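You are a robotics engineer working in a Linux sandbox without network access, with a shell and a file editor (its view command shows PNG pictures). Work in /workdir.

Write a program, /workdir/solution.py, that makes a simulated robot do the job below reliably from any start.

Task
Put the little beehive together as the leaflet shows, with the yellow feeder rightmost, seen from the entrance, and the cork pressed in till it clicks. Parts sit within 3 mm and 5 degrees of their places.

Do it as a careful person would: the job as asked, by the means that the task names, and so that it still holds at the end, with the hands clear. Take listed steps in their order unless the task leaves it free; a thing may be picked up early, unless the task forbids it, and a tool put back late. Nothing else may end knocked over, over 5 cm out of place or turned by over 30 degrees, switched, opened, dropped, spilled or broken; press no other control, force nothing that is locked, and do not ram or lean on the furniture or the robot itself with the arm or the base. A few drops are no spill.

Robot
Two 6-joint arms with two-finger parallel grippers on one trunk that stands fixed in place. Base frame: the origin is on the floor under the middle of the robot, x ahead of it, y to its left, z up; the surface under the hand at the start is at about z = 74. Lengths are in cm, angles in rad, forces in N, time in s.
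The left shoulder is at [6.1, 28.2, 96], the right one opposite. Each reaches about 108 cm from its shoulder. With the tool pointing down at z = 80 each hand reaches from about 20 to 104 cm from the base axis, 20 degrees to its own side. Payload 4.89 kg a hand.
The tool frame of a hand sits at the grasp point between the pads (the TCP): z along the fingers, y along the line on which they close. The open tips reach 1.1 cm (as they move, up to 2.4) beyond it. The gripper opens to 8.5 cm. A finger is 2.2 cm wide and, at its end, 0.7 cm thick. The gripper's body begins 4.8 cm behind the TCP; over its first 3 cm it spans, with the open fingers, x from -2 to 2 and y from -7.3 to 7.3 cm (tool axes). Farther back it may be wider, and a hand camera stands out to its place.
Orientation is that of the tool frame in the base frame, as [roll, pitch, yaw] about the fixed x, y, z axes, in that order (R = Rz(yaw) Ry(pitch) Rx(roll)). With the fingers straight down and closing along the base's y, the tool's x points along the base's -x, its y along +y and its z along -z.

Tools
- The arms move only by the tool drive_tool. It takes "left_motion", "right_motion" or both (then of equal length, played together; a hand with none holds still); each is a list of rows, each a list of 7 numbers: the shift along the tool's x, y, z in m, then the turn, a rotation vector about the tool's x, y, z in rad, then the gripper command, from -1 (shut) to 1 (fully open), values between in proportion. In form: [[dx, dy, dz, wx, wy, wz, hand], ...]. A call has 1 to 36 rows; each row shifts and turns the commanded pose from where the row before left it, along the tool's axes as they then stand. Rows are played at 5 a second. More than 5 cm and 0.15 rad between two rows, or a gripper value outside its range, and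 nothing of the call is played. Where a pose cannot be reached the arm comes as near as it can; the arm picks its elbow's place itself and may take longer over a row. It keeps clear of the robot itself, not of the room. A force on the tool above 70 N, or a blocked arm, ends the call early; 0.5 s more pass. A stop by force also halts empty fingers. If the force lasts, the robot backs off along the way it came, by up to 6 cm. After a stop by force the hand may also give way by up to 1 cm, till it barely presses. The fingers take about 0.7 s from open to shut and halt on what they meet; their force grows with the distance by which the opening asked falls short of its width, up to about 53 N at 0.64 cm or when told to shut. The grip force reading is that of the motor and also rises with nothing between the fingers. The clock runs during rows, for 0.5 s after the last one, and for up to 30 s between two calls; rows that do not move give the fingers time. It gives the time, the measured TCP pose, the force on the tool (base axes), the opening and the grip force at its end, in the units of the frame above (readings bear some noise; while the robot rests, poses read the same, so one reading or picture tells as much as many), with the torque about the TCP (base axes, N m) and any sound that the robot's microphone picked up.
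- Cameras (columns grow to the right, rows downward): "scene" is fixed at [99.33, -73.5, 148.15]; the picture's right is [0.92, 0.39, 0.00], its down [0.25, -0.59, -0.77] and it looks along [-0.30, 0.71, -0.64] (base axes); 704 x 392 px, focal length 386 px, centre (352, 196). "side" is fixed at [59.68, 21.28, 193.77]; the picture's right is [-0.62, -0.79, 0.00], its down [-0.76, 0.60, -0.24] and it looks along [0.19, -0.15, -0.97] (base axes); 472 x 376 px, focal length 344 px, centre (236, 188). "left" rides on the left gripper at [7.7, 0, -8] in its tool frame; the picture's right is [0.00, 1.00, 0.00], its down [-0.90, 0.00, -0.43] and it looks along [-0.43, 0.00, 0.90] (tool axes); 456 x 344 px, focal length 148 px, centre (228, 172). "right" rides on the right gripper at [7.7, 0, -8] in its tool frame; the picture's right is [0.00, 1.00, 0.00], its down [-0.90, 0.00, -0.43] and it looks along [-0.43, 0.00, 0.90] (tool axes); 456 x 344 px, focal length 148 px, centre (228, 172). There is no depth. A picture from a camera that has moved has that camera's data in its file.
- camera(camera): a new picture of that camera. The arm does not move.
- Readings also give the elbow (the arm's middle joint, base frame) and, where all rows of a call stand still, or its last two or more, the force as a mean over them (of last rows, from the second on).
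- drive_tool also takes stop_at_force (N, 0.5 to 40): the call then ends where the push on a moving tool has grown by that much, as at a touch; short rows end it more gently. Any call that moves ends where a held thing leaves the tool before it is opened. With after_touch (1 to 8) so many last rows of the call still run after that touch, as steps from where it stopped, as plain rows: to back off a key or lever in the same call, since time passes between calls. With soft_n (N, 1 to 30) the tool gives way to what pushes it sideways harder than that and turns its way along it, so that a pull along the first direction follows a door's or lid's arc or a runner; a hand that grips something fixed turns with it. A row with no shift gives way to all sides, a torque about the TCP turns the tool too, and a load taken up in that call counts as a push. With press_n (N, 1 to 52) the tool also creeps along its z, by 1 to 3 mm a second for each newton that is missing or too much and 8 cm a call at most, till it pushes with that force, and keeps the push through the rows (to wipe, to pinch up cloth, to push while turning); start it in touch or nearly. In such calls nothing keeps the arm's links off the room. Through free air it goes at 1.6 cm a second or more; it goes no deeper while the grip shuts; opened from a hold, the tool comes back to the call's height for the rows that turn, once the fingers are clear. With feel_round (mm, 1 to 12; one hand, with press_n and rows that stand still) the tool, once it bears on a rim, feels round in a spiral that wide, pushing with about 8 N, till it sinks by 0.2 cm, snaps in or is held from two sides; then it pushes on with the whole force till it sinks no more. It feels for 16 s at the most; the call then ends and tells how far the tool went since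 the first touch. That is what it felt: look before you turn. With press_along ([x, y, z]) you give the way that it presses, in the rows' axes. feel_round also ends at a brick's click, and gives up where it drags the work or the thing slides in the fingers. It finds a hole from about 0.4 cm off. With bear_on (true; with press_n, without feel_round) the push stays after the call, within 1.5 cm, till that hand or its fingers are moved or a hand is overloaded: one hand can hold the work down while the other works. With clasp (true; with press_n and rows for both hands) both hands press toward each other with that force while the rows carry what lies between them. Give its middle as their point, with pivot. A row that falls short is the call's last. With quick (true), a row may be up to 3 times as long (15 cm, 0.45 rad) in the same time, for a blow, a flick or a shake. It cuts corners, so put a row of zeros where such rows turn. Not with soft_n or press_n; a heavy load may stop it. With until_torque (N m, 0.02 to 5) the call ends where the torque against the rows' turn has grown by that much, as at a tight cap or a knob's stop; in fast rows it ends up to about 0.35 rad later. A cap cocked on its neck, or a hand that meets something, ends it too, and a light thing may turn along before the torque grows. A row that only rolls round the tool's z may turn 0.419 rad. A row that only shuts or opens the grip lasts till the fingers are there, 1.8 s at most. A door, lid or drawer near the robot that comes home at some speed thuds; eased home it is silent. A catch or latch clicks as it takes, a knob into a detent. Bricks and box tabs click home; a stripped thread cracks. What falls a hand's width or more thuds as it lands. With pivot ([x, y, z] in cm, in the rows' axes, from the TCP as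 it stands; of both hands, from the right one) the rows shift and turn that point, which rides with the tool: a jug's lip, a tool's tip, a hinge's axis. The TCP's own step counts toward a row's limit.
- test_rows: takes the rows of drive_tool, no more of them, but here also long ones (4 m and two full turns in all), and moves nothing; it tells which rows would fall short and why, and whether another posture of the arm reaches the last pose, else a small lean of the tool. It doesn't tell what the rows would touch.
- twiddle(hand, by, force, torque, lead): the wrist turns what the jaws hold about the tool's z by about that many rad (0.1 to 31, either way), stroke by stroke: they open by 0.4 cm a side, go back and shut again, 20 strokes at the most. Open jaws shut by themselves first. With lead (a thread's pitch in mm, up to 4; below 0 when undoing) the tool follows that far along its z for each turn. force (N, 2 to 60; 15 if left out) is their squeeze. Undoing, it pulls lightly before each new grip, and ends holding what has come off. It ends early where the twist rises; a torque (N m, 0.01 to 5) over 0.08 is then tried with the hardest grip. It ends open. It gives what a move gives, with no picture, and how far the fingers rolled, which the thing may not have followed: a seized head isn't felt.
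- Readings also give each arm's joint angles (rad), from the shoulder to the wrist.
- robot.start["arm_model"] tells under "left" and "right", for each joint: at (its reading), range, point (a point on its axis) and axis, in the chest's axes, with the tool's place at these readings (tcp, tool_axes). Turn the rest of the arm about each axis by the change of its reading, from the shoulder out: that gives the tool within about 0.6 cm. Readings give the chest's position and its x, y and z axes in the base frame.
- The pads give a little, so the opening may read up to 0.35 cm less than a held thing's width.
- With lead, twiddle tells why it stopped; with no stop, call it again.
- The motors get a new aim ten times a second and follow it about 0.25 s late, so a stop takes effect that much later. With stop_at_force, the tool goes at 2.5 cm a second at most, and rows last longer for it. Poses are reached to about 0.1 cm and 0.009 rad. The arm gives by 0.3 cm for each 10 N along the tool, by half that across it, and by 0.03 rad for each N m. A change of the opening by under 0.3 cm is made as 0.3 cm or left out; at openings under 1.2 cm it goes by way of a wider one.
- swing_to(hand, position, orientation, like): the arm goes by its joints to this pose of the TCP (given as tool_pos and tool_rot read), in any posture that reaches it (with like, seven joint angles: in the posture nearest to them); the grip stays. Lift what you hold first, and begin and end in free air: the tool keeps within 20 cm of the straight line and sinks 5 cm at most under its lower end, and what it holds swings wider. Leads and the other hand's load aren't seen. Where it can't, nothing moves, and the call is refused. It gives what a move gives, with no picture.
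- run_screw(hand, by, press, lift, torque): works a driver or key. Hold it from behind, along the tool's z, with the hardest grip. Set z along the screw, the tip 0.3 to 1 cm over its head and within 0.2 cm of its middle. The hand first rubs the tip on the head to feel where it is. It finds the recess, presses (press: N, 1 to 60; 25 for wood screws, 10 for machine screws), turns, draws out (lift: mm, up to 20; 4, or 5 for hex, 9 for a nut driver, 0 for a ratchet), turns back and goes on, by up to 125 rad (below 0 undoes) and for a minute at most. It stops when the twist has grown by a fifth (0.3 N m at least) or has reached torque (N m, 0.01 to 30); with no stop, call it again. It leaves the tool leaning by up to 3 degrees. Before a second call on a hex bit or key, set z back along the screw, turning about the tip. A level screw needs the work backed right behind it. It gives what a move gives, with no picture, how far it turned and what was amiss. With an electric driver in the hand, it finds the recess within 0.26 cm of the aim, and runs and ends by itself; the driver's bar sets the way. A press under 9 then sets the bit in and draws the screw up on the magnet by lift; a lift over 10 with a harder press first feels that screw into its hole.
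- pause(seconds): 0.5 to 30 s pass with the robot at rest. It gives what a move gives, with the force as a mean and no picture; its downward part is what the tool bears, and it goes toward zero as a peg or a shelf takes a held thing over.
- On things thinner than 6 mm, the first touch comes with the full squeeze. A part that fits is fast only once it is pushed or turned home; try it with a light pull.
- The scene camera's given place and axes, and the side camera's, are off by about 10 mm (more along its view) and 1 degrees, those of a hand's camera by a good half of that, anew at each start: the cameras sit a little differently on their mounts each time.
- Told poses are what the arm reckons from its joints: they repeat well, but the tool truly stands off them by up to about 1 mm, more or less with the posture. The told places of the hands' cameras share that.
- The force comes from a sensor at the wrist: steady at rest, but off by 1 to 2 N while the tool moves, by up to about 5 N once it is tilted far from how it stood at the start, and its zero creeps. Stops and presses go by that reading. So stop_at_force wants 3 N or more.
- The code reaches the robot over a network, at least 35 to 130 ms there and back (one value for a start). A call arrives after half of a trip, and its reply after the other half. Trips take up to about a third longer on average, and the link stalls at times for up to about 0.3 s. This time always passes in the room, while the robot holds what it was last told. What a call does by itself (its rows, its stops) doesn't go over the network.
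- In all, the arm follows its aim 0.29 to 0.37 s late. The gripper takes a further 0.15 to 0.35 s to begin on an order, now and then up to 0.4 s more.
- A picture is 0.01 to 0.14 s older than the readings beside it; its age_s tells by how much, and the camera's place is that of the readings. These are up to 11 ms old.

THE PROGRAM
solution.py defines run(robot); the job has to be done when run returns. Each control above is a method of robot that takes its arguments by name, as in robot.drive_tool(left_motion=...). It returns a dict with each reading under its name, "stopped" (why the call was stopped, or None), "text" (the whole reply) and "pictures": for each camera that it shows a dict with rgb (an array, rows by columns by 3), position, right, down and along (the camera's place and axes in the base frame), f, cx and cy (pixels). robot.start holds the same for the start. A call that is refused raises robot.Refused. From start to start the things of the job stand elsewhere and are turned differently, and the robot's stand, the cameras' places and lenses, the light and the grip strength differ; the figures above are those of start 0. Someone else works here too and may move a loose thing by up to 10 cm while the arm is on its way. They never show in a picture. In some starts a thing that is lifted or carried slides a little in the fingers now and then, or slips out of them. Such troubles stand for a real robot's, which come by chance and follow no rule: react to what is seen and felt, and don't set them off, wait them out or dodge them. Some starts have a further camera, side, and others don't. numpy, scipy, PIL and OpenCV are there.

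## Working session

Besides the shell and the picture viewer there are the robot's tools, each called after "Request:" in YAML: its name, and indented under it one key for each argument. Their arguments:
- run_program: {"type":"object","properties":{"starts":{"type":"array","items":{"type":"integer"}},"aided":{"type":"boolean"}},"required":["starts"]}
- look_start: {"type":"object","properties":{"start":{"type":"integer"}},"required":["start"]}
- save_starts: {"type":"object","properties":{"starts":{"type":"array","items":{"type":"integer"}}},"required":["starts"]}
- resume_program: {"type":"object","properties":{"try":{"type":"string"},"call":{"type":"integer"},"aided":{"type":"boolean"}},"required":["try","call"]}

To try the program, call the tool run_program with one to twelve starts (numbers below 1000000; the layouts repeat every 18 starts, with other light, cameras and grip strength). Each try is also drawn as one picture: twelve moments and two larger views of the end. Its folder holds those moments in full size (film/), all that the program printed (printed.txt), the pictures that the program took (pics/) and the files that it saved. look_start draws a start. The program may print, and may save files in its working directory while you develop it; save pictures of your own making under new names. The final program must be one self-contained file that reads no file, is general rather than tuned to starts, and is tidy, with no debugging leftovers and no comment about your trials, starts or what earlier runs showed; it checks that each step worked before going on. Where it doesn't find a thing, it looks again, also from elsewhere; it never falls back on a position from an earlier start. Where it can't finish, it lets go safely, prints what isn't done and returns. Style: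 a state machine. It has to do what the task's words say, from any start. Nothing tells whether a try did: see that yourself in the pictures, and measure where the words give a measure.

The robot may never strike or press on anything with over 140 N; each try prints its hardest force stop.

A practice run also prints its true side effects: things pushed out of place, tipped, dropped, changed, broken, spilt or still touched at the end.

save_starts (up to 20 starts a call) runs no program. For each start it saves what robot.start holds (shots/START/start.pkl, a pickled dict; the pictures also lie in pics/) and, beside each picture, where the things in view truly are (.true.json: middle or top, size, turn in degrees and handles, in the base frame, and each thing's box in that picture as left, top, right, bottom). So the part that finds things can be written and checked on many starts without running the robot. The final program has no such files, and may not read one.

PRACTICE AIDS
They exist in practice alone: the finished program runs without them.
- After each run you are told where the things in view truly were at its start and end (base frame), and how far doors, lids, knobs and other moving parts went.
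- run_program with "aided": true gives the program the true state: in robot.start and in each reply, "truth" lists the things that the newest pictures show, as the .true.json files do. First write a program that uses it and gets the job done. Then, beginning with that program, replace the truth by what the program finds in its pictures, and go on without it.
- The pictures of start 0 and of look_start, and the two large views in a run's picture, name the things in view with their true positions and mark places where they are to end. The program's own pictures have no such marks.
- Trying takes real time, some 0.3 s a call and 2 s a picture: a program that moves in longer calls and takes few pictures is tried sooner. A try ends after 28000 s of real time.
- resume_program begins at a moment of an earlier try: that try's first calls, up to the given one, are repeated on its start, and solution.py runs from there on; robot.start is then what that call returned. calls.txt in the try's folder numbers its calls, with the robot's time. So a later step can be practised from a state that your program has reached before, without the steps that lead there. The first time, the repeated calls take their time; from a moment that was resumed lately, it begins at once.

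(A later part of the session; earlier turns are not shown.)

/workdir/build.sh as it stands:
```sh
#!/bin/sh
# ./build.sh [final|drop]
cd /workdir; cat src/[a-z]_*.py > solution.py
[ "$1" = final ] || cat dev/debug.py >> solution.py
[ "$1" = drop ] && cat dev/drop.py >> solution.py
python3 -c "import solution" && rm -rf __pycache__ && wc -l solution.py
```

```bash
cd /workdir; cat src/h_plan.py
```

```text
# ------------------------------------------------------------------------------------- planning

CANTS = np.radians([0, -11, 11, -22, 22])
STAGING_COST = 2.5      # of setting a part down on the way, in the measure of the arms' strain
HANDY = np.array([76.0, 0.0, TABLE_HEIGHT])     # where both arms work with ease
MOVING_COST = 10.0      # of building elsewhere than where the floor stands
EASY_BUILD = 30.0       # the cost of a whole hive up to which no better site is sought


@functools.cache
def grasps(kind):
    """All ways to take a part of this kind: the pinches, the tool's poses in the part's frame, and drawbacks."""
    ways = [(pinch, side, lean) for pinch in kind.pinches for side in (-np.pi / 2, np.pi / 2) for lean in pinch.leans]
    poses = [pinch.tips @ tool_down(0, 0, 1.1 * abs(np.sin(lean)), side, lean) @ shift(z=-tip_length(pinch.width))
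             for pinch, side, lean in ways]
    return ([pinch for pinch, _, _ in ways], np.array(poses),
            np.array([pinch.drawback + (lean / 0.45) ** 2 for pinch, _, lean in ways]))


@dataclasses.dataclass
class Plan:
    """How one hand takes a thing to its goal."""
    thing: Thing
    side: int               # which hand
    number: int             # of the grasp
    taking: np.ndarray      # the tool's pose in the thing's frame as the fingers shut
    goal: np.ndarray
    opening: float          # when going down to take it
    release: float          # when letting go
    cost: float
    place: np.ndarray = None    # of the goal in the floor's frame, where it lies in the hive
    dragging: bool = False      # whether the shut finger tips drag it there instead

    @property
    def pinch(self):
        return grasps(self.thing.kind)[0][self.number]

    @property
    def grasp(self):
        return grasps(self.thing.kind)[1][self.number]

    @property
    def way_in(self):
        """The last two poses on the way to taking the thing: from above, as far as the way it lies allows."""
        aim, across = self.thing.pose @ self.taking, (self.thing.pose @ self.pinch.tips)[:3, 0]
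        return [shift(*3 * (UP if self.dragging else unit(UP - across * across[2]))) @ aim, aim]


def raised(poses, height):
    return shift(z=height) @ poses


def alike_poses(kind, pose):
    return [pose @ turn(z=angle) for angle in np.arange(kind.symmetry) * 2 * np.pi / kind.symmetry]


def entry_height(kind):
    """From how far above its place in the hive the part is lowered."""
    return kind.model.high[2] + LUG_DEPTH + 1.2 if kind in RACK_OF else {BLOCK: 3.5, CORK: 3.5}.get(kind, 2.2)


def finger_room(pinch, tool, own, solids):
    """The widest of the pinch's openings that has room at this pose, and what its tightness costs."""
    best = None, np.inf
    for rank, opening in enumerate(pinch.openings):
        hand = gripper(opening), tool
        gap = min(clearance(hand, solid) for solid in solids if solid is not TABLE)
        if min(gap, clearance(hand, own), clearance(hand, TABLE)) > 0.05:
            best = min(best, (opening, 0.2 * rank + 2.5 * max(0.7 - gap, 0)), key=lambda each: each[1])
            if gap > 0.7:
                break
    return best


def cheapest(plans):
    return min(filter(None, plans), key=lambda plan: plan.cost, default=None)


class Planner:
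    """Chooses hands, grasps and places."""

    def __init__(self, arms, scene):
        self.arms, self.scene = arms, scene
        self.failed = []        # (thing, number of the grasp) of attempts that went wrong
        self.in_hand = None     # the plan of a thing that is still held

    def reach_costs(self, kind, poses, lift, solids=()):
        """For each hand, each of the part's poses and each grasp: the arm's strain there and when lifted."""
        tools = np.array(poses)[:, None] @ grasps(kind)[1]
        return np.array([np.maximum(arm.strain(tools, solids), arm.strain(raised(tools, lift))) for arm in self.arms])

    def takings(self, thing, solids=()):
        """For each hand and grasp: the cost, and the tool's pose in the thing's frame.

        A narrow part that stands on the table may be taken with the fingers canted; it tips as they shut.
        """
        pinches, places, drawbacks = grasps(thing.kind)
        narrow = min(thing.kind.model.high[:2]) < 1 and thing.pose[2, 3] < TABLE_HEIGHT + 0.5 and not thing.tipped
        cants = CANTS if narrow else CANTS[:1]
        middles = np.array([pinch.tips for pinch in pinches]) @ shift(z=0.7)
        ways = np.array([middles @ turn(y=cant) @ np.linalg.inv(middles) @ places for cant in cants])
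        costs = np.array([np.maximum(arm.strain(thing.pose @ ways, solids), arm.strain(raised(thing.pose @ ways, 2)))
                          for arm in self.arms]) + 5 * np.abs(cants)[:, None] + drawbacks
        for number in (number for failed, number in self.failed if failed is thing):
            near = np.linalg.norm(middles[:, :3, 3] - middles[number, :3, 3], axis=1) < 1
            costs += 0.8 * near * (middles[:, :3, 0] @ middles[number, :3, 0]) ** 2
            costs[..., number] += 0.6
        if self.in_hand:
            costs[:] = np.inf
            costs[self.in_hand.side, 0, self.in_hand.number] = 0
        return costs.min(axis=1, keepdims=True), ways[costs.argmin(axis=1), np.arange(len(places))]

    def placing_costs(self, kind, goal):
        return self.reach_costs(kind, alike_poses(kind, goal), entry_height(kind)).min(axis=1, keepdims=True)

    def access(self, thing, solids):
        """The least that it costs to take the thing among these solids."""
        costs, ways = self.takings(thing, solids)
        best = np.inf
        for side, _, number in zip(*np.unravel_index(np.argsort(costs, axis=None)[:80], costs.shape)):
            if costs[side, 0, number] < best:
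                room = finger_room(grasps(thing.kind)[0][number], thing.pose @ ways[side, number], thing.solid, solids)
                best = min(best, costs[side, 0, number] + room[1])
        return best

    def transfer(self, thing, goals, lift, goal_costs=0.0):
        """The least awkward way to bring the thing to one of the goals, lowering it by lift; None if there is none."""
        kind, solids, skyline = thing.kind, self.scene.solids(thing), Skyline(self.scene.without(thing))
        pinches, places, _ = grasps(kind)
        costs, ways = self.takings(thing, solids)
        costs = costs + self.reach_costs(kind, goals, lift, solids) + np.reshape(goal_costs, (-1, 1))
        for arm, cost in zip(self.arms, costs):
            cost += 0.1 * np.abs(arm.postures(np.array(goals)[:, None] @ places)[1] - arm.postures(thing.pose @ places)[1])
        room = functools.cache(lambda side, n: finger_room(pinches[n], thing.pose @ ways[side, n], thing.solid, solids))
        best, tried = None, np.zeros(len(pinches))
        for side, choice, number in zip(*np.unravel_index(np.argsort(costs, axis=None), costs.shape)):
            cost, goal, bound = costs[side, choice, number], goals[choice], best.cost - 0.2 if best else np.inf
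            if cost >= bound or tried.sum() > 150:
                break
            opening, tightness = room(side, number)
            if cost + tightness >= bound or tried[number] > (60 if self.in_hand else 5):
                continue
            tried[number] += 1
            start, end = thing.pose @ ways[side, number], goal @ places[number]
            release, end_tightness = finger_room(pinches[number], end, (kind.model, goal), solids)
            cost += tightness + 0.3 * end_tightness
            body = body_points(opening, (kind.model, inverse(places[number])))
            if cost < bound and route(self.arms[side], skyline, body, start, end):
                best = Plan(thing, side, number, ways[side, number], goal, opening, release, cost)
        return best

    def free_spots(self, thing, margin, rest=np.eye(4), added=(), ignored=()):
        """Poses on the table at which the thing would rest clear of the others by the margin."""
        free = Skyline([*self.scene.without(thing, *ignored), *added]).tops <= TABLE_HEIGHT
        room = cv2.distanceTransform(np.uint8(free), cv2.DIST_L2, 5) * self.scene.surface
        middles = np.argwhere(room[::2, ::2] > margin) * 2 + Skyline.CORNER
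        outline, spots = carried(rest, thing.kind.model.points)[:, :2], []
        footprint = np.array(list(itertools.product(*np.linspace(outline.min(axis=0), outline.max(axis=0), 9).T)))
        for yaw in np.arange(24) * np.pi / 12:
            fits = room[Skyline.cells(middles[:, None] + footprint @ turn(z=yaw)[:2, :2].T)].min(axis=1) > margin
            spots.append(np.tile(upright(0, 0, TABLE_HEIGHT, yaw) @ rest, (fits.sum(), 1, 1)))
            spots[-1][:, :2, 3] += middles[fits]
        return np.vstack(spots)

    def staging(self, thing, site):
        """A plan that sets the thing down where it can be taken anew, beside the finished hive.

        A fallen part that can't be set on its feet at once is brought into the open as it lies, or onto
        another side, so that it can be then.
        """
        kind, hive = thing.kind, [(FLOOR.model, site)] + [(each.model, site @ place) for each, place in STEPS]
        _, places, drawbacks = grasps(kind)
        into_hive = drawbacks + self.placing_costs(kind, site @ dict(STEPS)[kind])
        onto_feet, onto_side = (np.where(sign * places[:, 2, 2] > 0.6, drawbacks, np.inf) for sign in (-1, 1))
        feet, *sides, back = rests(kind)
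        as_it_lies = [rest for rest in sides + [back] if thing.tipped and tilt_of(rest @ inverse(thing.pose)) < 0.8][:1]
        sides = [side for side in sides if thing.tipped and tilt_of(side @ inverse(thing.pose)) >= 0.8]
        for lying, onward in (([feet], into_hive), (as_it_lies, onto_feet), (sides, onto_feet), (as_it_lies, onto_side)):
            for margin in (4.5, 2.5, 1.5) if lying else ():
                spots = np.vstack([self.free_spots(thing, margin, rest, [Thing(FLOOR, site)]) for rest in lying])
                spots = np.random.default_rng(0).permutation(spots)[:150 * (1 + 2 * thing.tipped)]
                if len(spots):
                    costs = (onward + self.reach_costs(kind, spots, 4, hive)).min(axis=(0, 2))
                    brink = 0.1 * np.maximum(self.scene.depth[0] + 10 - spots[:, 0, 3], 0)
                    if plan := self.transfer(thing, spots, 3, costs + brink + STAGING_COST):
                        return plan
        return None

    def dragging(self, thing):
        """A plan that drags a part which can't be taken into the open; None if there is none."""
        solids, model = self.scene.solids(thing), thing.kind.model
        depth = cast([thing.solid], thing.middle + 20 * UP, -UP[None])[0][0]
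        on_hive = crowds(thing.kind, thing.pose, [self.scene.floor.solid])
        if depth > 20 + model.radius or on_hive and thing.kind not in (BLOCK, CORK):
            return None
        top, moves = thing.middle + (20 - depth) * UP, []
        for length, angle in itertools.product((2.5,) if on_hive else (5, 10), np.arange(16) * np.pi / 8):
            move = length * np.array([np.cos(angle), np.sin(angle), 0])
            gaps = np.array([min(clearance((model, shift(*share * move) @ thing.pose), solid, 6) for solid in solids[:-1])
                             for share in (0.2, 0.4, 0.6, 0.8, 1)])
            if on_hive or self.scene.surface[Skyline.cells(top + move)]:
                moves.append((10 * np.maximum(-gaps, 0).sum() - gaps[-1] + 0.2 * np.linalg.norm(top + move - HANDY), move))
        tools = np.array([tool_down(*top, yaw, lean) @ shift(z=-tip_length(0))
                          for lean in (0, 0.4, 0.8) for yaw in np.arange(12) * np.pi / 6])
        for cost, move in sorted(moves, key=lambda each: each[0]):
            ends = np.array([tools, raised(tools, 3), shift(*move) @ tools])
            strains = np.array([arm.strain(ends, solids).max(axis=0) for arm in self.arms]) + np.arange(len(tools)) / 20
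            for side, number in zip(*np.unravel_index(np.argsort(strains, axis=None), strains.shape)):
                if np.isfinite(strains[side, number]) and all(clearance((gripper(0), tool), solid) > 0.2
                                                              for tool in ends[:, number] for solid in solids):
                    return Plan(thing, side, 0, inverse(thing.pose) @ tools[number], shift(*move) @ thing.pose,
                                0, 0, cost, dragging=True)
        return None

    def floor_move(self, site):
        """The next move that brings the floor to the site: small parts that are in the way go first."""
        for thing in self.scene.all(BLOCK, CORK):
            if clearance((FLOOR.model, site), thing.solid) < 1:
                return self.staging(thing, site)
        return self.transfer(self.scene.floor, [site], 3)

    def tidying(self, next_kind):
        """A plan for a part that has fallen over, or has fallen onto the hive before its turn."""
        floor = self.scene.floor
        for thing in self.scene.without(*self.scene.hive):
            astray = thing.kind is not next_kind and crowds(thing.kind, thing.pose, [floor.solid])
            if thing.kind.pinches and (thing.tipped or astray) and (plan := self.staging(thing, floor.pose)):
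                return plan
        return None

    def rescue(self, step):
        """A plan that fetches a part from behind the hive before this step's tier bars the way to it."""
        site, kinds = self.scene.floor.pose, [kind for kind, _ in STEPS]
        built = [(kind.model, site @ place) for kind, place in STEPS]
        for thing in self.scene.without(*self.scene.hive):
            if thing.kind in kinds[step + 1:] and apart(thing.pose, site)[0] < 35:
                turn_of = len(kinds) - 1 - kinds[::-1].index(thing.kind)
                now = self.access(thing, self.scene.solids(thing))
                soon = self.access(thing, self.scene.solids(thing) + [built[step]])
                later = self.access(thing, self.scene.solids(thing, *self.scene.all(*kinds[:turn_of])) + built[:turn_of])
                if soon > now + 1 and later > now + STAGING_COST and (plan := self.staging(thing, site)):
                    return plan
        return None

    def put_down(self, plan, site):
        """A plan that frees the hand of what it holds by this plan; None if there is none."""
        planner = Planner(self.arms, self.scene)
        planner.in_hand = plan
        if plan.thing.kind is FLOOR:
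            return planner.transfer(plan.thing, [*self.free_spots(plan.thing, 1.5)[::10], site], 3)
        return planner.staging(plan.thing, site)

    def next_move(self, site):
        """The next plan on the way to a hive at this site; None if there is none."""
        floor = self.scene.floor
        if floor.place is None:
            return self.floor_move(site)
        step = len(self.scene.hive) - 1
        kind, place = STEPS[step]
        if plan := self.tidying(kind) or kind in (DEEP_BOX, SHALLOW_BOX) and self.rescue(step):
            return plan
        things = [thing for thing in self.scene.loose(kind) if not thing.tipped]
        on_hive = [thing for thing in things if crowds(kind, thing.pose, [floor.solid])]
        goals = alike_poses(kind, floor.pose @ place)
        plan = cheapest(self.transfer(thing, goals, entry_height(kind)) for thing in on_hive or things)
        if plan:
            plan.place = inverse(floor.pose) @ plan.goal
        if not plan or plan.cost > STAGING_COST + 1.5 and not on_hive:
            plan = cheapest([plan] + [self.staging(thing, floor.pose) for thing in on_hive or things])
        return plan

    def last_resort(self):
        """A plan that shifts a part for which there is no other: the next one, or one in the way of the floor."""
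        kinds = [self.scene.next_kind] if self.scene.hive else [BLOCK, CORK]
        return cheapest(self.dragging(thing) for kind in kinds for thing in self.scene.loose(kind))

    def rehearse(self, site):
        """What it would cost to build the whole hive at this site; steps that can't be done count dearly."""
        scene, total = self.scene.copy(), 0.0
        planner = Planner(self.arms, scene)
        for _ in range(len(STEPS) + 8):
            if scene.floor.place is None and same_place(FLOOR, scene.floor.pose, site, 1.5):
                scene.floor.place = np.eye(4)
            plan = planner.next_move(site) if len(scene.hive) <= len(STEPS) else None
            if plan is None:
                break
            plan.thing.pose, plan.thing.place, total = plan.goal, plan.place, total + plan.cost + plan.cost ** 2 / 5
        return total + 100 * (len(STEPS) + 1 - len(scene.hive))

    def site_strain(self, site):
        """About how awkward it is for the arms to put the parts together at this site."""
        return sum((self.placing_costs(kind, site @ place) + grasps(kind)[2]).min(axis=(1, 2)).clip(0, 4).mean()
                   * INVENTORY[kind] for kind, place in dict(STEPS).items())

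    def site(self):
        """Where to build: where the floor stands, unless the arms work much more easily elsewhere."""
        floor, small = self.scene.floor, self.scene.all(BLOCK, CORK)
        options = [(self.rehearse(floor.pose), floor.pose)]
        if options[0][0] > EASY_BUILD:
            spots = self.free_spots(floor, 1.9, ignored=small)
            spots = sorted(spots, key=lambda spot: np.hypot(*spot[:2, 3] * [1, 2]) + 10 * abs(spot[0, 0]))[:300:2]
            in_the_way = [sum(clearance((FLOOR.model, spot), thing.solid) < 1 for thing in small) for spot in spots]
            costs = [self.site_strain(spot) + STAGING_COST * count for spot, count in zip(spots, in_the_way)]
            for index in np.argsort(costs):
                if len(options) < 6 and not any(same_place(FLOOR, spots[index], site, 3) for _, site in options):
                    options.append((self.rehearse(spots[index]) + MOVING_COST, spots[index]))
        return min(options, key=lambda each: each[0])[1]
```

```bash
cd /workdir; cat dev/s1.py dev/s2.py; cat dev/debug.py; cat dev/drop.py; cat tr.sh
```

```text
"""s1.py run index [stations]: pictures of a search, with the truth of the sought kind"""
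from fl import *
def searches(run): return pickle.load(open(f'/workdir/runs/{run}/search.pkl','rb'))
def scene_of(s):
    sc=Scene(); sc.things=[Thing(KINDS[n],p) for n,p in s['things']]; return sc
if __name__=='__main__':
    rows=[]
    for a in sys.argv[1:]:
        run,i,st=a.split(':'); s=searches(run)[int(i)]; st=int(st)
        vs=[view(run,v) for v in s['views'][3*st:3*st+3]]
        rows.append(np.hstack([v.raw[:250,48:408] for v in vs]))
    Image.fromarray(np.vstack(rows)).save('/tmp/a.png')
"""replay the fallen search on saved searches: first station whose views have the lost part within 22 cm"""
from s1 import *
import time, multiprocessing as mp
def cases(prefix):
    out=[]
    for d in sorted(glob.glob(f'/workdir/runs/{prefix}*')):
        run=os.path.basename(d)
        if os.path.exists(d+'/search.pkl'): out+=[(run,i) for i,s in enumerate(searches(run)) if s['views']]
    return out
def setup(run,i):
    s=searches(run)[i]; sc=scene_of(s)
    sc.surface=Skyline.covered(np.vstack([t.points for t in survey_things(run)]))
    floor=sc.floor
    for t in sc.things:
        rel=inverse(floor.pose)@t.pose
        if t is floor: t.place=np.eye(4)
        elif any(k is t.kind and same_place(k,rel,p,0.5) for k,p in STEPS): t.place=rel
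    kind=[k for k in INVENTORY if k.pinches and len(sc.all(k))<INVENTORY[k]][0]
    T=[t for t in s['truth'][0] if NAMES.get(t['name']) is kind]
    T=max(T,key=lambda t:min([np.linalg.norm(t['centre']-x.middle) for x in sc.all(kind)]+[99])) if T else None
    return s,sc,kind,T
def go(c):
    run,i=c; s,sc,kind,T=setup(run,i); t0=time.time()
    vs=[view(run,v) for v in s['views'][:3]]; point=carried(s['last'],kind.model.middle)

    F=sorted(sc.fallen_sightings(vs,kind,point),key=lambda e:-e[0]); L=[]
    for sco,p in F:
        if not any(same_place(kind,p,q,0.5,0.2) for _,q in L): L.append((sco,p))
    c0=np.array(T['centre']) if T else np.zeros(3)
    return f"{run[-2:]}:{i} {kind.name[:13]:13s} {c0.round(0)} t{T and T['tilt']} d{np.linalg.norm((c0-point)[:2]):.0f} {time.time()-t0:.0f}s "+' '.join(f"({a:.2f} e{np.linalg.norm(Thing(kind,p).middle-c0):.1f} t{np.degrees(tilt_of(p)):.0f})" for a,p in L[:2])
if __name__=='__main__':
    C=cases(sys.argv[1])
    if len(sys.argv)>2: C=[c for c in C if f'{c[0][-2:]}:{c[1]}' in sys.argv[2:]]
    with mp.Pool(2) as P:
        for l in P.imap(go,C): print(l,flush=True)


# ================= DEBUG
import pickle as _pk, time as _tm
np.set_printoptions(precision=2, suppress=True, linewidth=200)
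_STATE = [None, None]; _SEARCH = []; _DROPPED = []; _RNG = []; _LOG = []; _TRUTH = [None]; _N = [0]; _T0 = _tm.time(); _F = []
_NAMES = {'hive floor':FLOOR,'entrance block':BLOCK,'deep hive box':DEEP_BOX,'deep frame':DEEP_FRAME,'frame feeder':FEEDER,'queen excluder':EXCLUDER,'shallow hive box':SHALLOW_BOX,'shallow frame':SHALLOW_FRAME,'inner cover':COVER,'cork bung':CORK,'hive roof':ROOF}
def _say(*a):
    if not _F: _F.append(open('trace.txt', 'w'))
    print(*a, file=_F[0], flush=True)
def _six(T): return np.r_[T[:3, 3], np.degrees(rotation_vector(T))]
def _err(kind, pose):
    c = carried(pose, kind.model.middle)
    T = [t for t in _TRUTH[0] or [] if _NAMES.get(t['name']) is kind]
    if not T: return ''
    t = min(T, key=lambda t: np.linalg.norm(t['centre'] - c))
    return f"err {c - t['centre']} yaw {np.degrees(wrapped(yaw_of(pose) - np.radians(t['yaw']), np.pi)):.1f} tilt {np.degrees(tilt_of(pose)):.1f}/{t['tilt']}"
_DROP = {}; _LOW = []; _Z = [0]
_GO = [None, 0]
def _drop(robot, kw):
    name, b = _STATE
    if not _DROP or name not in ('grasp', 'carry', 'seat') or not b.hand.held or b.attempts > 1: return None
    if not _RNG: _RNG.append(np.random.default_rng(int(robot.start['pictures']['scene']['rgb'].sum())))
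    if _GO[0] is not b.plan:
        far = np.linalg.norm((b.goal - b.plan.thing.pose)[:2, 3]) + 2 * max(b.goal[2, 3] - 74, 0) + 12
        _GO[:] = b.plan, _RNG[0].uniform(3, min(far, 65)) if _RNG[0].random() < _DROP.get(b.hand.held.kind, 0) and b.hand.held not in _DROPPED else 1e9
    key = b.hand.name + '_motion'; rows = kw[key]; L = np.cumsum(100 * np.linalg.norm(np.array(rows)[:, :3], axis=1))
    if L[-1] < _GO[1]: _GO[1] -= L[-1]; return None
    _DROPPED.append(b.hand.held); k = min(int(np.argmax(L >= _GO[1])) + 1, 33); _GO[1] = 1e9
    r = robot.drive_tool(**{**kw, key: rows[:k] + [[0] * 6 + [2 * (b.plan.pinch.width + 1.0) / 8.5 - 1]] * 3})
    print(f'#{_N[0]} DROP', b.hand.held.kind.name, 'in', name, 'at', r[b.hand.name + '_tool_pos'])
    _N[0] += 1
    return robot.drive_tool(**{key: [[0] * 6 + [-1]] * 4})
class _Spy:
    def __init__(s, robot): s.r = robot; s.start = robot.start; s.Refused = robot.Refused
    def __getattr__(s, name):
        def call(**kw):
            r = (name == 'drive_tool' and _drop(s.r, kw)) or getattr(s.r, name)(**kw); _N[0] += 1
            if name == 'camera': _TRUTH[0] = r.get('truth'); return r
            for h in HANDS:
                if h + '_motion' in kw:
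                    extra = [l for l in r['text'].split('\n') if not l.startswith(('left_', 'right_', 'chest', 'time_s', 'left joints', 'right joints', 'truth'))]
                    extra = [l.replace('the force on the tool changed by as much as was asked; the commanded pose now lies on the row\'s line, as far along as the tool got', 'TOUCH') for l in extra]
                    _say(f"    #{_N[0]} t{r['time_s']:.0f} {h[0]} rows {len(kw[h + '_motion'])}", {k: v for k, v in kw.items() if 'motion' not in k} or '', r[h + '_tool_pos'], 'w', r[h + '_width'], 'F', r[h + '_wrist_force'], 'T', r[h + '_torque'], *extra)
            return r
        return call
_fit = fit
def fit(views, group, guess, others, leeway, reaches=(8, 3)):
    f = _fit(views, group, guess, others, leeway, reaches)
    if reaches != (8, 3):
        _say(f"      fit #{_N[0]} n{len(views)} match {f.match:.2f} {reaches[0]} moved {_six(inverse(guess) @ f.pose)}")
        names = {id(k.model): k.name for k in INVENTORY}; names[id(TABLE[0])] = 'table'
        pack = lambda L: [(names[id(m)], p) for m, p in L]
        _LOG.append(dict(n=_N[0], views=[(v.n, v.pose, v.opening, v.hand, v.mount, pack(v.carrying)) for v in views], group=pack(group), guess=guess, others=pack(others), leeway=leeway, reaches=reaches, pose=f.pose, match=f.match, truth=_TRUTH[0]))
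    return f
_slipped = slipped
def slipped(view, thing, pads, others, canted):
    p = _slipped(view, thing, pads, others, canted); names = {id(k.model): k.name for k in INVENTORY}; names[id(TABLE[0])] = 'table'
    pack = lambda L: [(names[id(m)], p) for m, p in L]
    _say(f"      fit #{_N[0]} in hand moved {_six(inverse(thing.pose) @ p)}")
    for g, r in ((thing.pose, (3, 2)), (raised(thing.pose, -0.5), (12, 5, 2))):
        _LOG.append(dict(n=_N[0], views=[(v.n, v.pose, v.opening, v.hand, v.mount, []) for v in [view]], group=pack([(thing.kind.model, np.eye(4))]), guess=g, others=pack(others), leeway=None, reaches=r, pose=p, match=0, truth=_TRUTH[0]))
    return p
_misfit = misfit; _M = [None]
def misfit(thing, goal):
    r = _misfit(thing, goal); _M[0] = f"aside {r[0]:.2f} proud {r[1]:.2f}"; _say('      misfit', _M[0]); return r
_view_of = Hand.view_of
def _vo(self, picture, opening):
    v = _view_of(self, picture, opening); v.n, v.opening, v.hand, v.mount = _N[0], opening, self.name, self.mount_error; return v
Hand.view_of = _vo
def _wrap(name, after=None):
    f = getattr(Builder, name)
    def g(self, *a, **k):
        if after is None: _say(f"{name.upper()} #{_N[0]} real {_tm.time() - _T0:.0f}")
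        if after is None: _STATE[:] = name, self
        before = list(self.scene.things)
        if name == 'grasp': _Z[0] = self.plan.thing.pose[2, 3]
        if name == 'search': _SEARCH.append(dict(n=_N[0], things=[(t.kind.name, t.pose) for t in before], last=self.scene.lost and self.scene.lost.pose, views=[]))
        try: r = f(self, *a, **k)
        except Exception as e:
            if after is None: _say('  TROUBLE', repr(e)); print(f'#{_N[0]}', name, 'TROUBLE', repr(e)[:150])
            raise
        if after: after(self, r, *a)
        elif name == 'choose' and r is State.APPROACH:
            p = self.plan; _say(f"== {p.thing.kind.name} at {_six(p.thing.pose)} {HANDS[p.side]} lean {np.degrees(tilt_of(p.grasp @ turn(y=np.pi))):.0f} cant {np.degrees(apart(p.grasp, p.taking)[1]):.0f} pinch {p.pinch.tips[:3, 3]} w{p.pinch.width} open {p.opening}/{p.release} cost {p.cost:.1f} -> {'DRAG' if p.dragging else 'hive' if p.place is not None else 'table'} {_six(p.goal)} attempt {self.attempts}")
            if p.dragging or p.thing.tipped: print(f'#{_N[0]}', 'drag' if p.dragging else 'turn', p.thing.kind.name, 'to', p.goal[:3, 3].round(), 'up', p.goal[2, :3].round(1), f'cost {p.cost:.0f}')
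        elif name == 'check':
            _say('  CHECKED', self.plan.thing.kind.name, f"m {_LOG[-2]['match']:.2f} {_LOG[-1]['match']:.2f}", _M[0], 'OK', _err(self.plan.thing.kind, self.plan.thing.pose))
        elif name == 'search':
            new = [t for t in self.scene.things if t not in before]
            for t in new: _say('  FOUND', t.kind.name, _six(t.pose), _err(t.kind, t.pose)); print(f'#{_N[0]} found', t.kind.name, t.middle.round(1), 'up', t.pose[2, :3], _err(t.kind, t.pose))
        elif name == 'survey':
            for t in self.scene.things: _say('  ', t.kind.name, _six(t.pose))
        _pk.dump(_LOG, open('fits.pkl', 'wb')) if name in ('finish', 'recover') else None
        return r
    setattr(Builder, name, g)
for _s in State:
    if _s is not State.DONE: _wrap(_s.name.lower())
_wrap('look_round', lambda s, r, p: (_SEARCH[-1]['views'].extend((v.n, v.pose, v.opening, v.hand, v.mount, []) for v in r), _SEARCH[-1].setdefault('truth', []).append(_TRUTH[0]), _say('      station', p), _pk.dump(_SEARCH, open('search.pkl', 'wb'))))
_wrap('locate', lambda s, r, t, v: _say('      locate', t.kind.name, r, _err(t.kind, t.pose)))
_wrap('look_holding', lambda s, r: _say('      hold', _six(s.hand.hold @ s.plan.grasp), _err(s.hand.held.kind, s.hand.held.pose)))
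_wrap('locate_hive', lambda s, r, *a: _say('      hive', _six(s.scene.floor.pose), [_err(t.kind, t.pose) for t in sorted(s.scene.hive, key=lambda t: t.points[:, 2].max())][-1]))
_wrap('lower', lambda s, r, *a: _say('      lower', *a, f'-> {(s.hand.held.pose - s.goal)[2, 3]:.2f}'))
def run(robot):
    try: Builder(_Spy(robot)).run()
    finally: _pk.dump(_LOG, open('fits.pkl', 'wb'))
    print('calls', _N[0], 'real', round(_tm.time() - _T0))
_DROP.update({BLOCK: 0.25, DEEP_BOX: 0.12, DEEP_FRAME: 0.12, FEEDER: 0.15, EXCLUDER: 0.15, SHALLOW_BOX: 0.15, SHALLOW_FRAME: 0.15, COVER: 0.2, CORK: 0.3, ROOF: 0.2})
#!/bin/bash
# tr.sh run from to [all]: part of a trace by call number
awk -v a=$2 -v b=$3 '{ if (match($0, /#[0-9]+/)) n=substr($0,RSTART+1,RLENGTH-1)+0; if (n>=a && n<=b) print }' runs/$1/trace.txt | { [ "$4" = fit ] && cat || grep -v 'fit #'; } | { [ -n "$4" ] && cat || grep -v '^    #'; } | sed -e 's/  */ /g' -e "s/{'stop_at_force': \([0-9.]*\)}/sf\1/" -e 's/stopped in row [0-9]* ([a-z]* hand)://' -e 's/Pinch(\(.*\), heading=\(....\)[0-9]*, width.*drawback=[0-9.]*)/\1 h\2/' | cut -c1-170
```

```bash
cd /workdir; export OMP_NUM_THREADS=1 OPENBLAS_NUM_THREADS=1; ./build.sh; for r in 93 95 97 102; do echo "== $r"; cut -c1-150 runs/028_start$r/printed.txt | tail -12; done; cd dev; time python s2.py 028
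```

```text
2387 solution.py
== 93
#383 drag shallow frame to [ 94. -32.  75.] up [-1.  -0.1  0. ] cost 3
#398 found shallow frame [ 91.2 -35.4  74.8] up [ 1.   -0.01  0.05] err [-0.08  0.01 -0.07] yaw 0.4 tilt 87.2/89
#398 drag shallow frame to [ 99. -25.  75.] up [ 1. -0.  0.] cost 1
#413 found shallow frame [ 97.9 -28.3  74.8] up [ 1.   -0.03  0.04] err [-0.08  0.06 -0.09] yaw 1.7 tilt 87.6/89
#413 drag shallow frame to [101. -22.  75.] up [ 1. -0.  0.] cost 1
#446 found shallow frame [101.3 -25.   74.9] up [-1.    0.01  0.06] err [-0.13 -0.06 -0.03] yaw 1.1 tilt 86.6/89
#446 turn shallow frame to [72. 16. 79.] up [ 0.  -1.   0.2] cost 10
#464 turn shallow frame to [90. 22. 74.] up [0. 0. 1.] cost 4
#545 DROP cork in carry at [82.73, -3.45, 107.25]
#547 carry TROUBLE Trouble('the cork left the fingers')
Not done (not found: cork): cork, roof
calls 624 real 1959
== 95
#99 found deep box [109.1  30.6  79.8] up [-0.01 -0.    1.  ] err [-0.2   0.08 -0.01] yaw 0.2 tilt 0.3/0
#217 DROP feeder in carry at [68.99, -2.67, 102.31]
#219 carry TROUBLE Trouble('the feeder left the fingers')
Not done (not found: feeder): feeder, queen excluder, shallow box, shallow frame, shallow frame, shallow frame, shallow frame, inner cover, cork, roof
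calls 311 real 1111
== 97
#104 DROP deep frame in carry at [89.35, 18.43, 101.59]
#106 carry TROUBLE Trouble('the deep frame left the fingers')
#115 found deep frame [91.2 17.8 78.8] up [-0.03 -0.    1.  ] err [-0.13 -0.25 -0.05] yaw 0.5 tilt 1.6/0
#261 DROP shallow frame in carry at [83.92, 5.6, 109.78]
#263 carry TROUBLE Trouble('the shallow frame left the fingers')
#274 found shallow frame [82.3  5.4 94.4] up [-0.    0.99  0.15] err [-0.07 -0.04  0.01] yaw 0.0 tilt 81.2/80
#274 turn shallow frame to [92. 36. 74.] up [0. 0. 1.] cost 7
#390 DROP shallow frame in carry at [82.32, -1.37, 109.73]
#392 carry TROUBLE Trouble('the shallow frame left the fingers')
Not done (not found: shallow frame): shallow frame, inner cover, cork, roof
calls 487 real 1341
== 102
#80 DROP cork in carry at [80.02, 11.28, 83.65]
#82 carry TROUBLE Trouble('the cork left the fingers')
Not done (not found: cork): deep box, deep frame, deep frame, deep frame, feeder, queen excluder, shallow box, shallow frame, shallow frame, shallow f
calls 169 real 676
00:0 entrance bloc [66.  2. 75.] t0 d0 9s (1.53 e0.1 t4) (1.32 e0.1 t174)
01:0 deep box      [87.  8. 84.] t3 d1 17s 
01:1 queen exclude [73. 29. 76.] t0 d2 14s (1.28 e0.1 t0) (1.09 e0.6 t179)
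01:2 shallow frame [97.  3. 77.] t0 d37 10s 
02:0 cork          [81. 11. 76.] t0 d0 9s 
93:0 shallow frame [ 63. -27.  77.] t13 d1 6s (1.15 e0.2 t11) (0.90 e1.1 t170)
93:1 shallow frame [ 84. -35.  76.] t88 d11 11s (1.19 e0.1 t88) (0.96 e0.1 t93)
93:2 shallow frame [ 91. -35.  75.] t89 d2 5s (1.19 e0.1 t87) (0.97 e0.5 t92)
93:3 shallow frame [ 98. -28.  75.] t89 d0 5s (1.11 e0.1 t88) (0.72 e0.1 t93)
93:4 shallow frame [101. -25.  75.] t89 d0 5s (0.84 e0.2 t87) (0.65 e0.2 t93)
93:5 cork          [ 81.  -4. 101.] t90 d2 8s (0.51 e11.6 t106) (0.50 e11.4 t37)
94:0 queen exclude [71. 18. 76.] t0 d0 7s (1.24 e0.1 t0) (1.06 e0.6 t179)
94:1 shallow box   [ 97. -36.  78.] t0 d3 16s (1.05 e0.1 t0) (0.80 e0.3 t180)
94:2 shallow frame [ 91. -16.  75.] t89 d5 5s (1.15 e0.2 t88) (0.88 e0.1 t98)
94:3 shallow frame [78. -2. 95.] t0 d0 5s (0.31 e39.1 t1) (0.17 e38.9 t9)
94:4 shallow frame [100. -16.  75.] t89 d1 4s (1.08 e0.2 t88) (0.81 e0.3 t93)
94:5 shallow frame [102. -12.  75.] t89 d0 5s (1.10 e0.3 t87) (0.99 e0.2 t91)
94:6 shallow frame [102.  -3.  75.] t89 d1 4s (1.29 e0.2 t88) (1.13 e0.6 t93)
94:7 shallow frame [100.   2.  75.] t89 d0 4s (1.21 e0.4 t86) (1.01 e0.4 t94)
94:8 shallow frame [102.  -3.  75.] t89 d0 4s (1.30 e0.2 t87) (1.25 e0.2 t94)
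94:9 shallow frame [101.  -7.  75.] t89 d1 4s (1.22 e0.2 t95) (0.94 e1.7 t76)
94:10 shallow frame [103.  -2.  75.] t89 d0 4s (1.34 e0.2 t94) (1.02 e0.2 t86)
94:11 shallow frame [101.  -7.  75.] t89 d0 4s (1.27 e0.2 t88) (1.20 e0.1 t95)
94:12 shallow frame [101.  -2.  75.] t89 d0 4s (1.28 e0.4 t88) (1.10 e0.6 t94)
94:13 shallow frame [101.   2.  75.] t89 d0 4s (1.20 e0.3 t87) (1.00 e0.3 t94)
94:14 shallow frame [101.  -2.  75.] t89 d0 4s (1.29 e0.3 t88) (1.13 e0.5 t93)
94:15 shallow frame [101.   2.  75.] t89 d1 4s (1.02 e0.2 t87) (0.82 e0.2 t93)
94:16 shallow frame [101.  -3.  75.] t89 d0 4s (1.18 e0.1 t95) (0.95 e2.4 t95)
94:17 shallow frame [101.  -8.  75.] t89 d0 5s (1.21 e0.2 t88) (1.19 e0.2 t95)
94:18 shallow frame [102.  -3.  75.] t89 d0 4s (1.16 e0.2 t93) (0.96 e0.2 t86)
94:19 shallow frame [100.  -7.  75.] t89 d0 5s (1.23 e0.2 t95) (1.12 e0.3 t87)
94:20 shallow frame [100.  -3.  75.] t89 d0 4s (1.28 e0.1 t88) (1.20 e0.2 t95)
94:21 shallow frame [100.  -8.  75.] t89 d0 5s (1.08 e0.2 t87) (1.08 e0.1 t94)
94:22 shallow frame [102.  -3.  75.] t89 d0 5s (1.29 e0.2 t93) (1.12 e0.3 t86)
94:23 shallow frame [100.  -7.  75.] t89 d1 5s (1.26 e0.2 t95) (1.12 e0.2 t87)
94:24 shallow frame [102.  -3.  75.] t89 d0 4s (1.30 e0.1 t94) (1.01 e0.2 t86)
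94:25 shallow frame [100.  -7.  75.] t89 d0 4s (1.24 e0.2 t94) (1.08 e0.3 t87)
94:26 shallow frame [102.  -2.  75.] t89 d0 4s (1.34 e0.2 t93) (1.02 e0.2 t86)
94:27 shallow frame [100.  -7.  75.] t89 d0 4s (1.23 e0.2 t95) (1.15 e0.3 t87)
94:28 shallow frame [102.  -2.  75.] t89 d0 4s (1.33 e0.2 t93) (1.08 e1.7 t91)
95:0 deep box      [109.  30.  80.] t0 d9 7s (0.24 e32.0 t79)
95:1 feeder        [75.  9. 76.] t90 d13 10s (0.70 e22.6 t174) (0.43 e21.5 t4)
96:0 inner cover   [92. 20. 76.] t0 d3 12s (1.32 e0.1 t0) (1.00 e0.2 t175)
96:1 roof          [ 78.   0. 104.] t0 d0 10s (1.49 e0.1 t0)
97:0 deep frame    [91. 18. 79.] t0 d2 12s (1.11 e0.3 t2) (0.93 e0.4 t176)
97:1 shallow frame [82.  5. 94.] t80 d5 6s (1.17 e0.1 t81) (0.96 e1.8 t161)
97:2 shallow frame [84.  2. 99.] t63 d4 6s (1.04 e25.4 t134) (1.04 e25.3 t45)
98:0 deep frame    [83. -4. 83.] t0 d1 7s (1.37 e0.1 t0) (0.81 e6.6 t81)
98:1 shallow box   [ 93. -32.  78.] t0 d1 16s (1.03 e0.1 t0) (0.68 e0.4 t176)
98:2 shallow frame [ 69. -42.  79.] t0 d17 5s (1.01 e0.4 t5) (0.98 e0.8 t1)
99:0 shallow frame [ 90. -16.  75.] t89 d7 6s (1.40 e0.1 t87) (1.18 e11.7 t88)
99:1 shallow frame [100. -10.  75.] t89 d4 5s (1.09 e0.3 t87) (1.05 e0.2 t94)
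real	2m53.748s
user	5m31.565s
sys	0m7.647s
```

```bash
cd /workdir/dev; export OMP_NUM_THREADS=1; python s1.py 028_start102:0:0 028_start93:5:0 028_start95:1:0 028_start97:2:0
```

```text
(no output)
```

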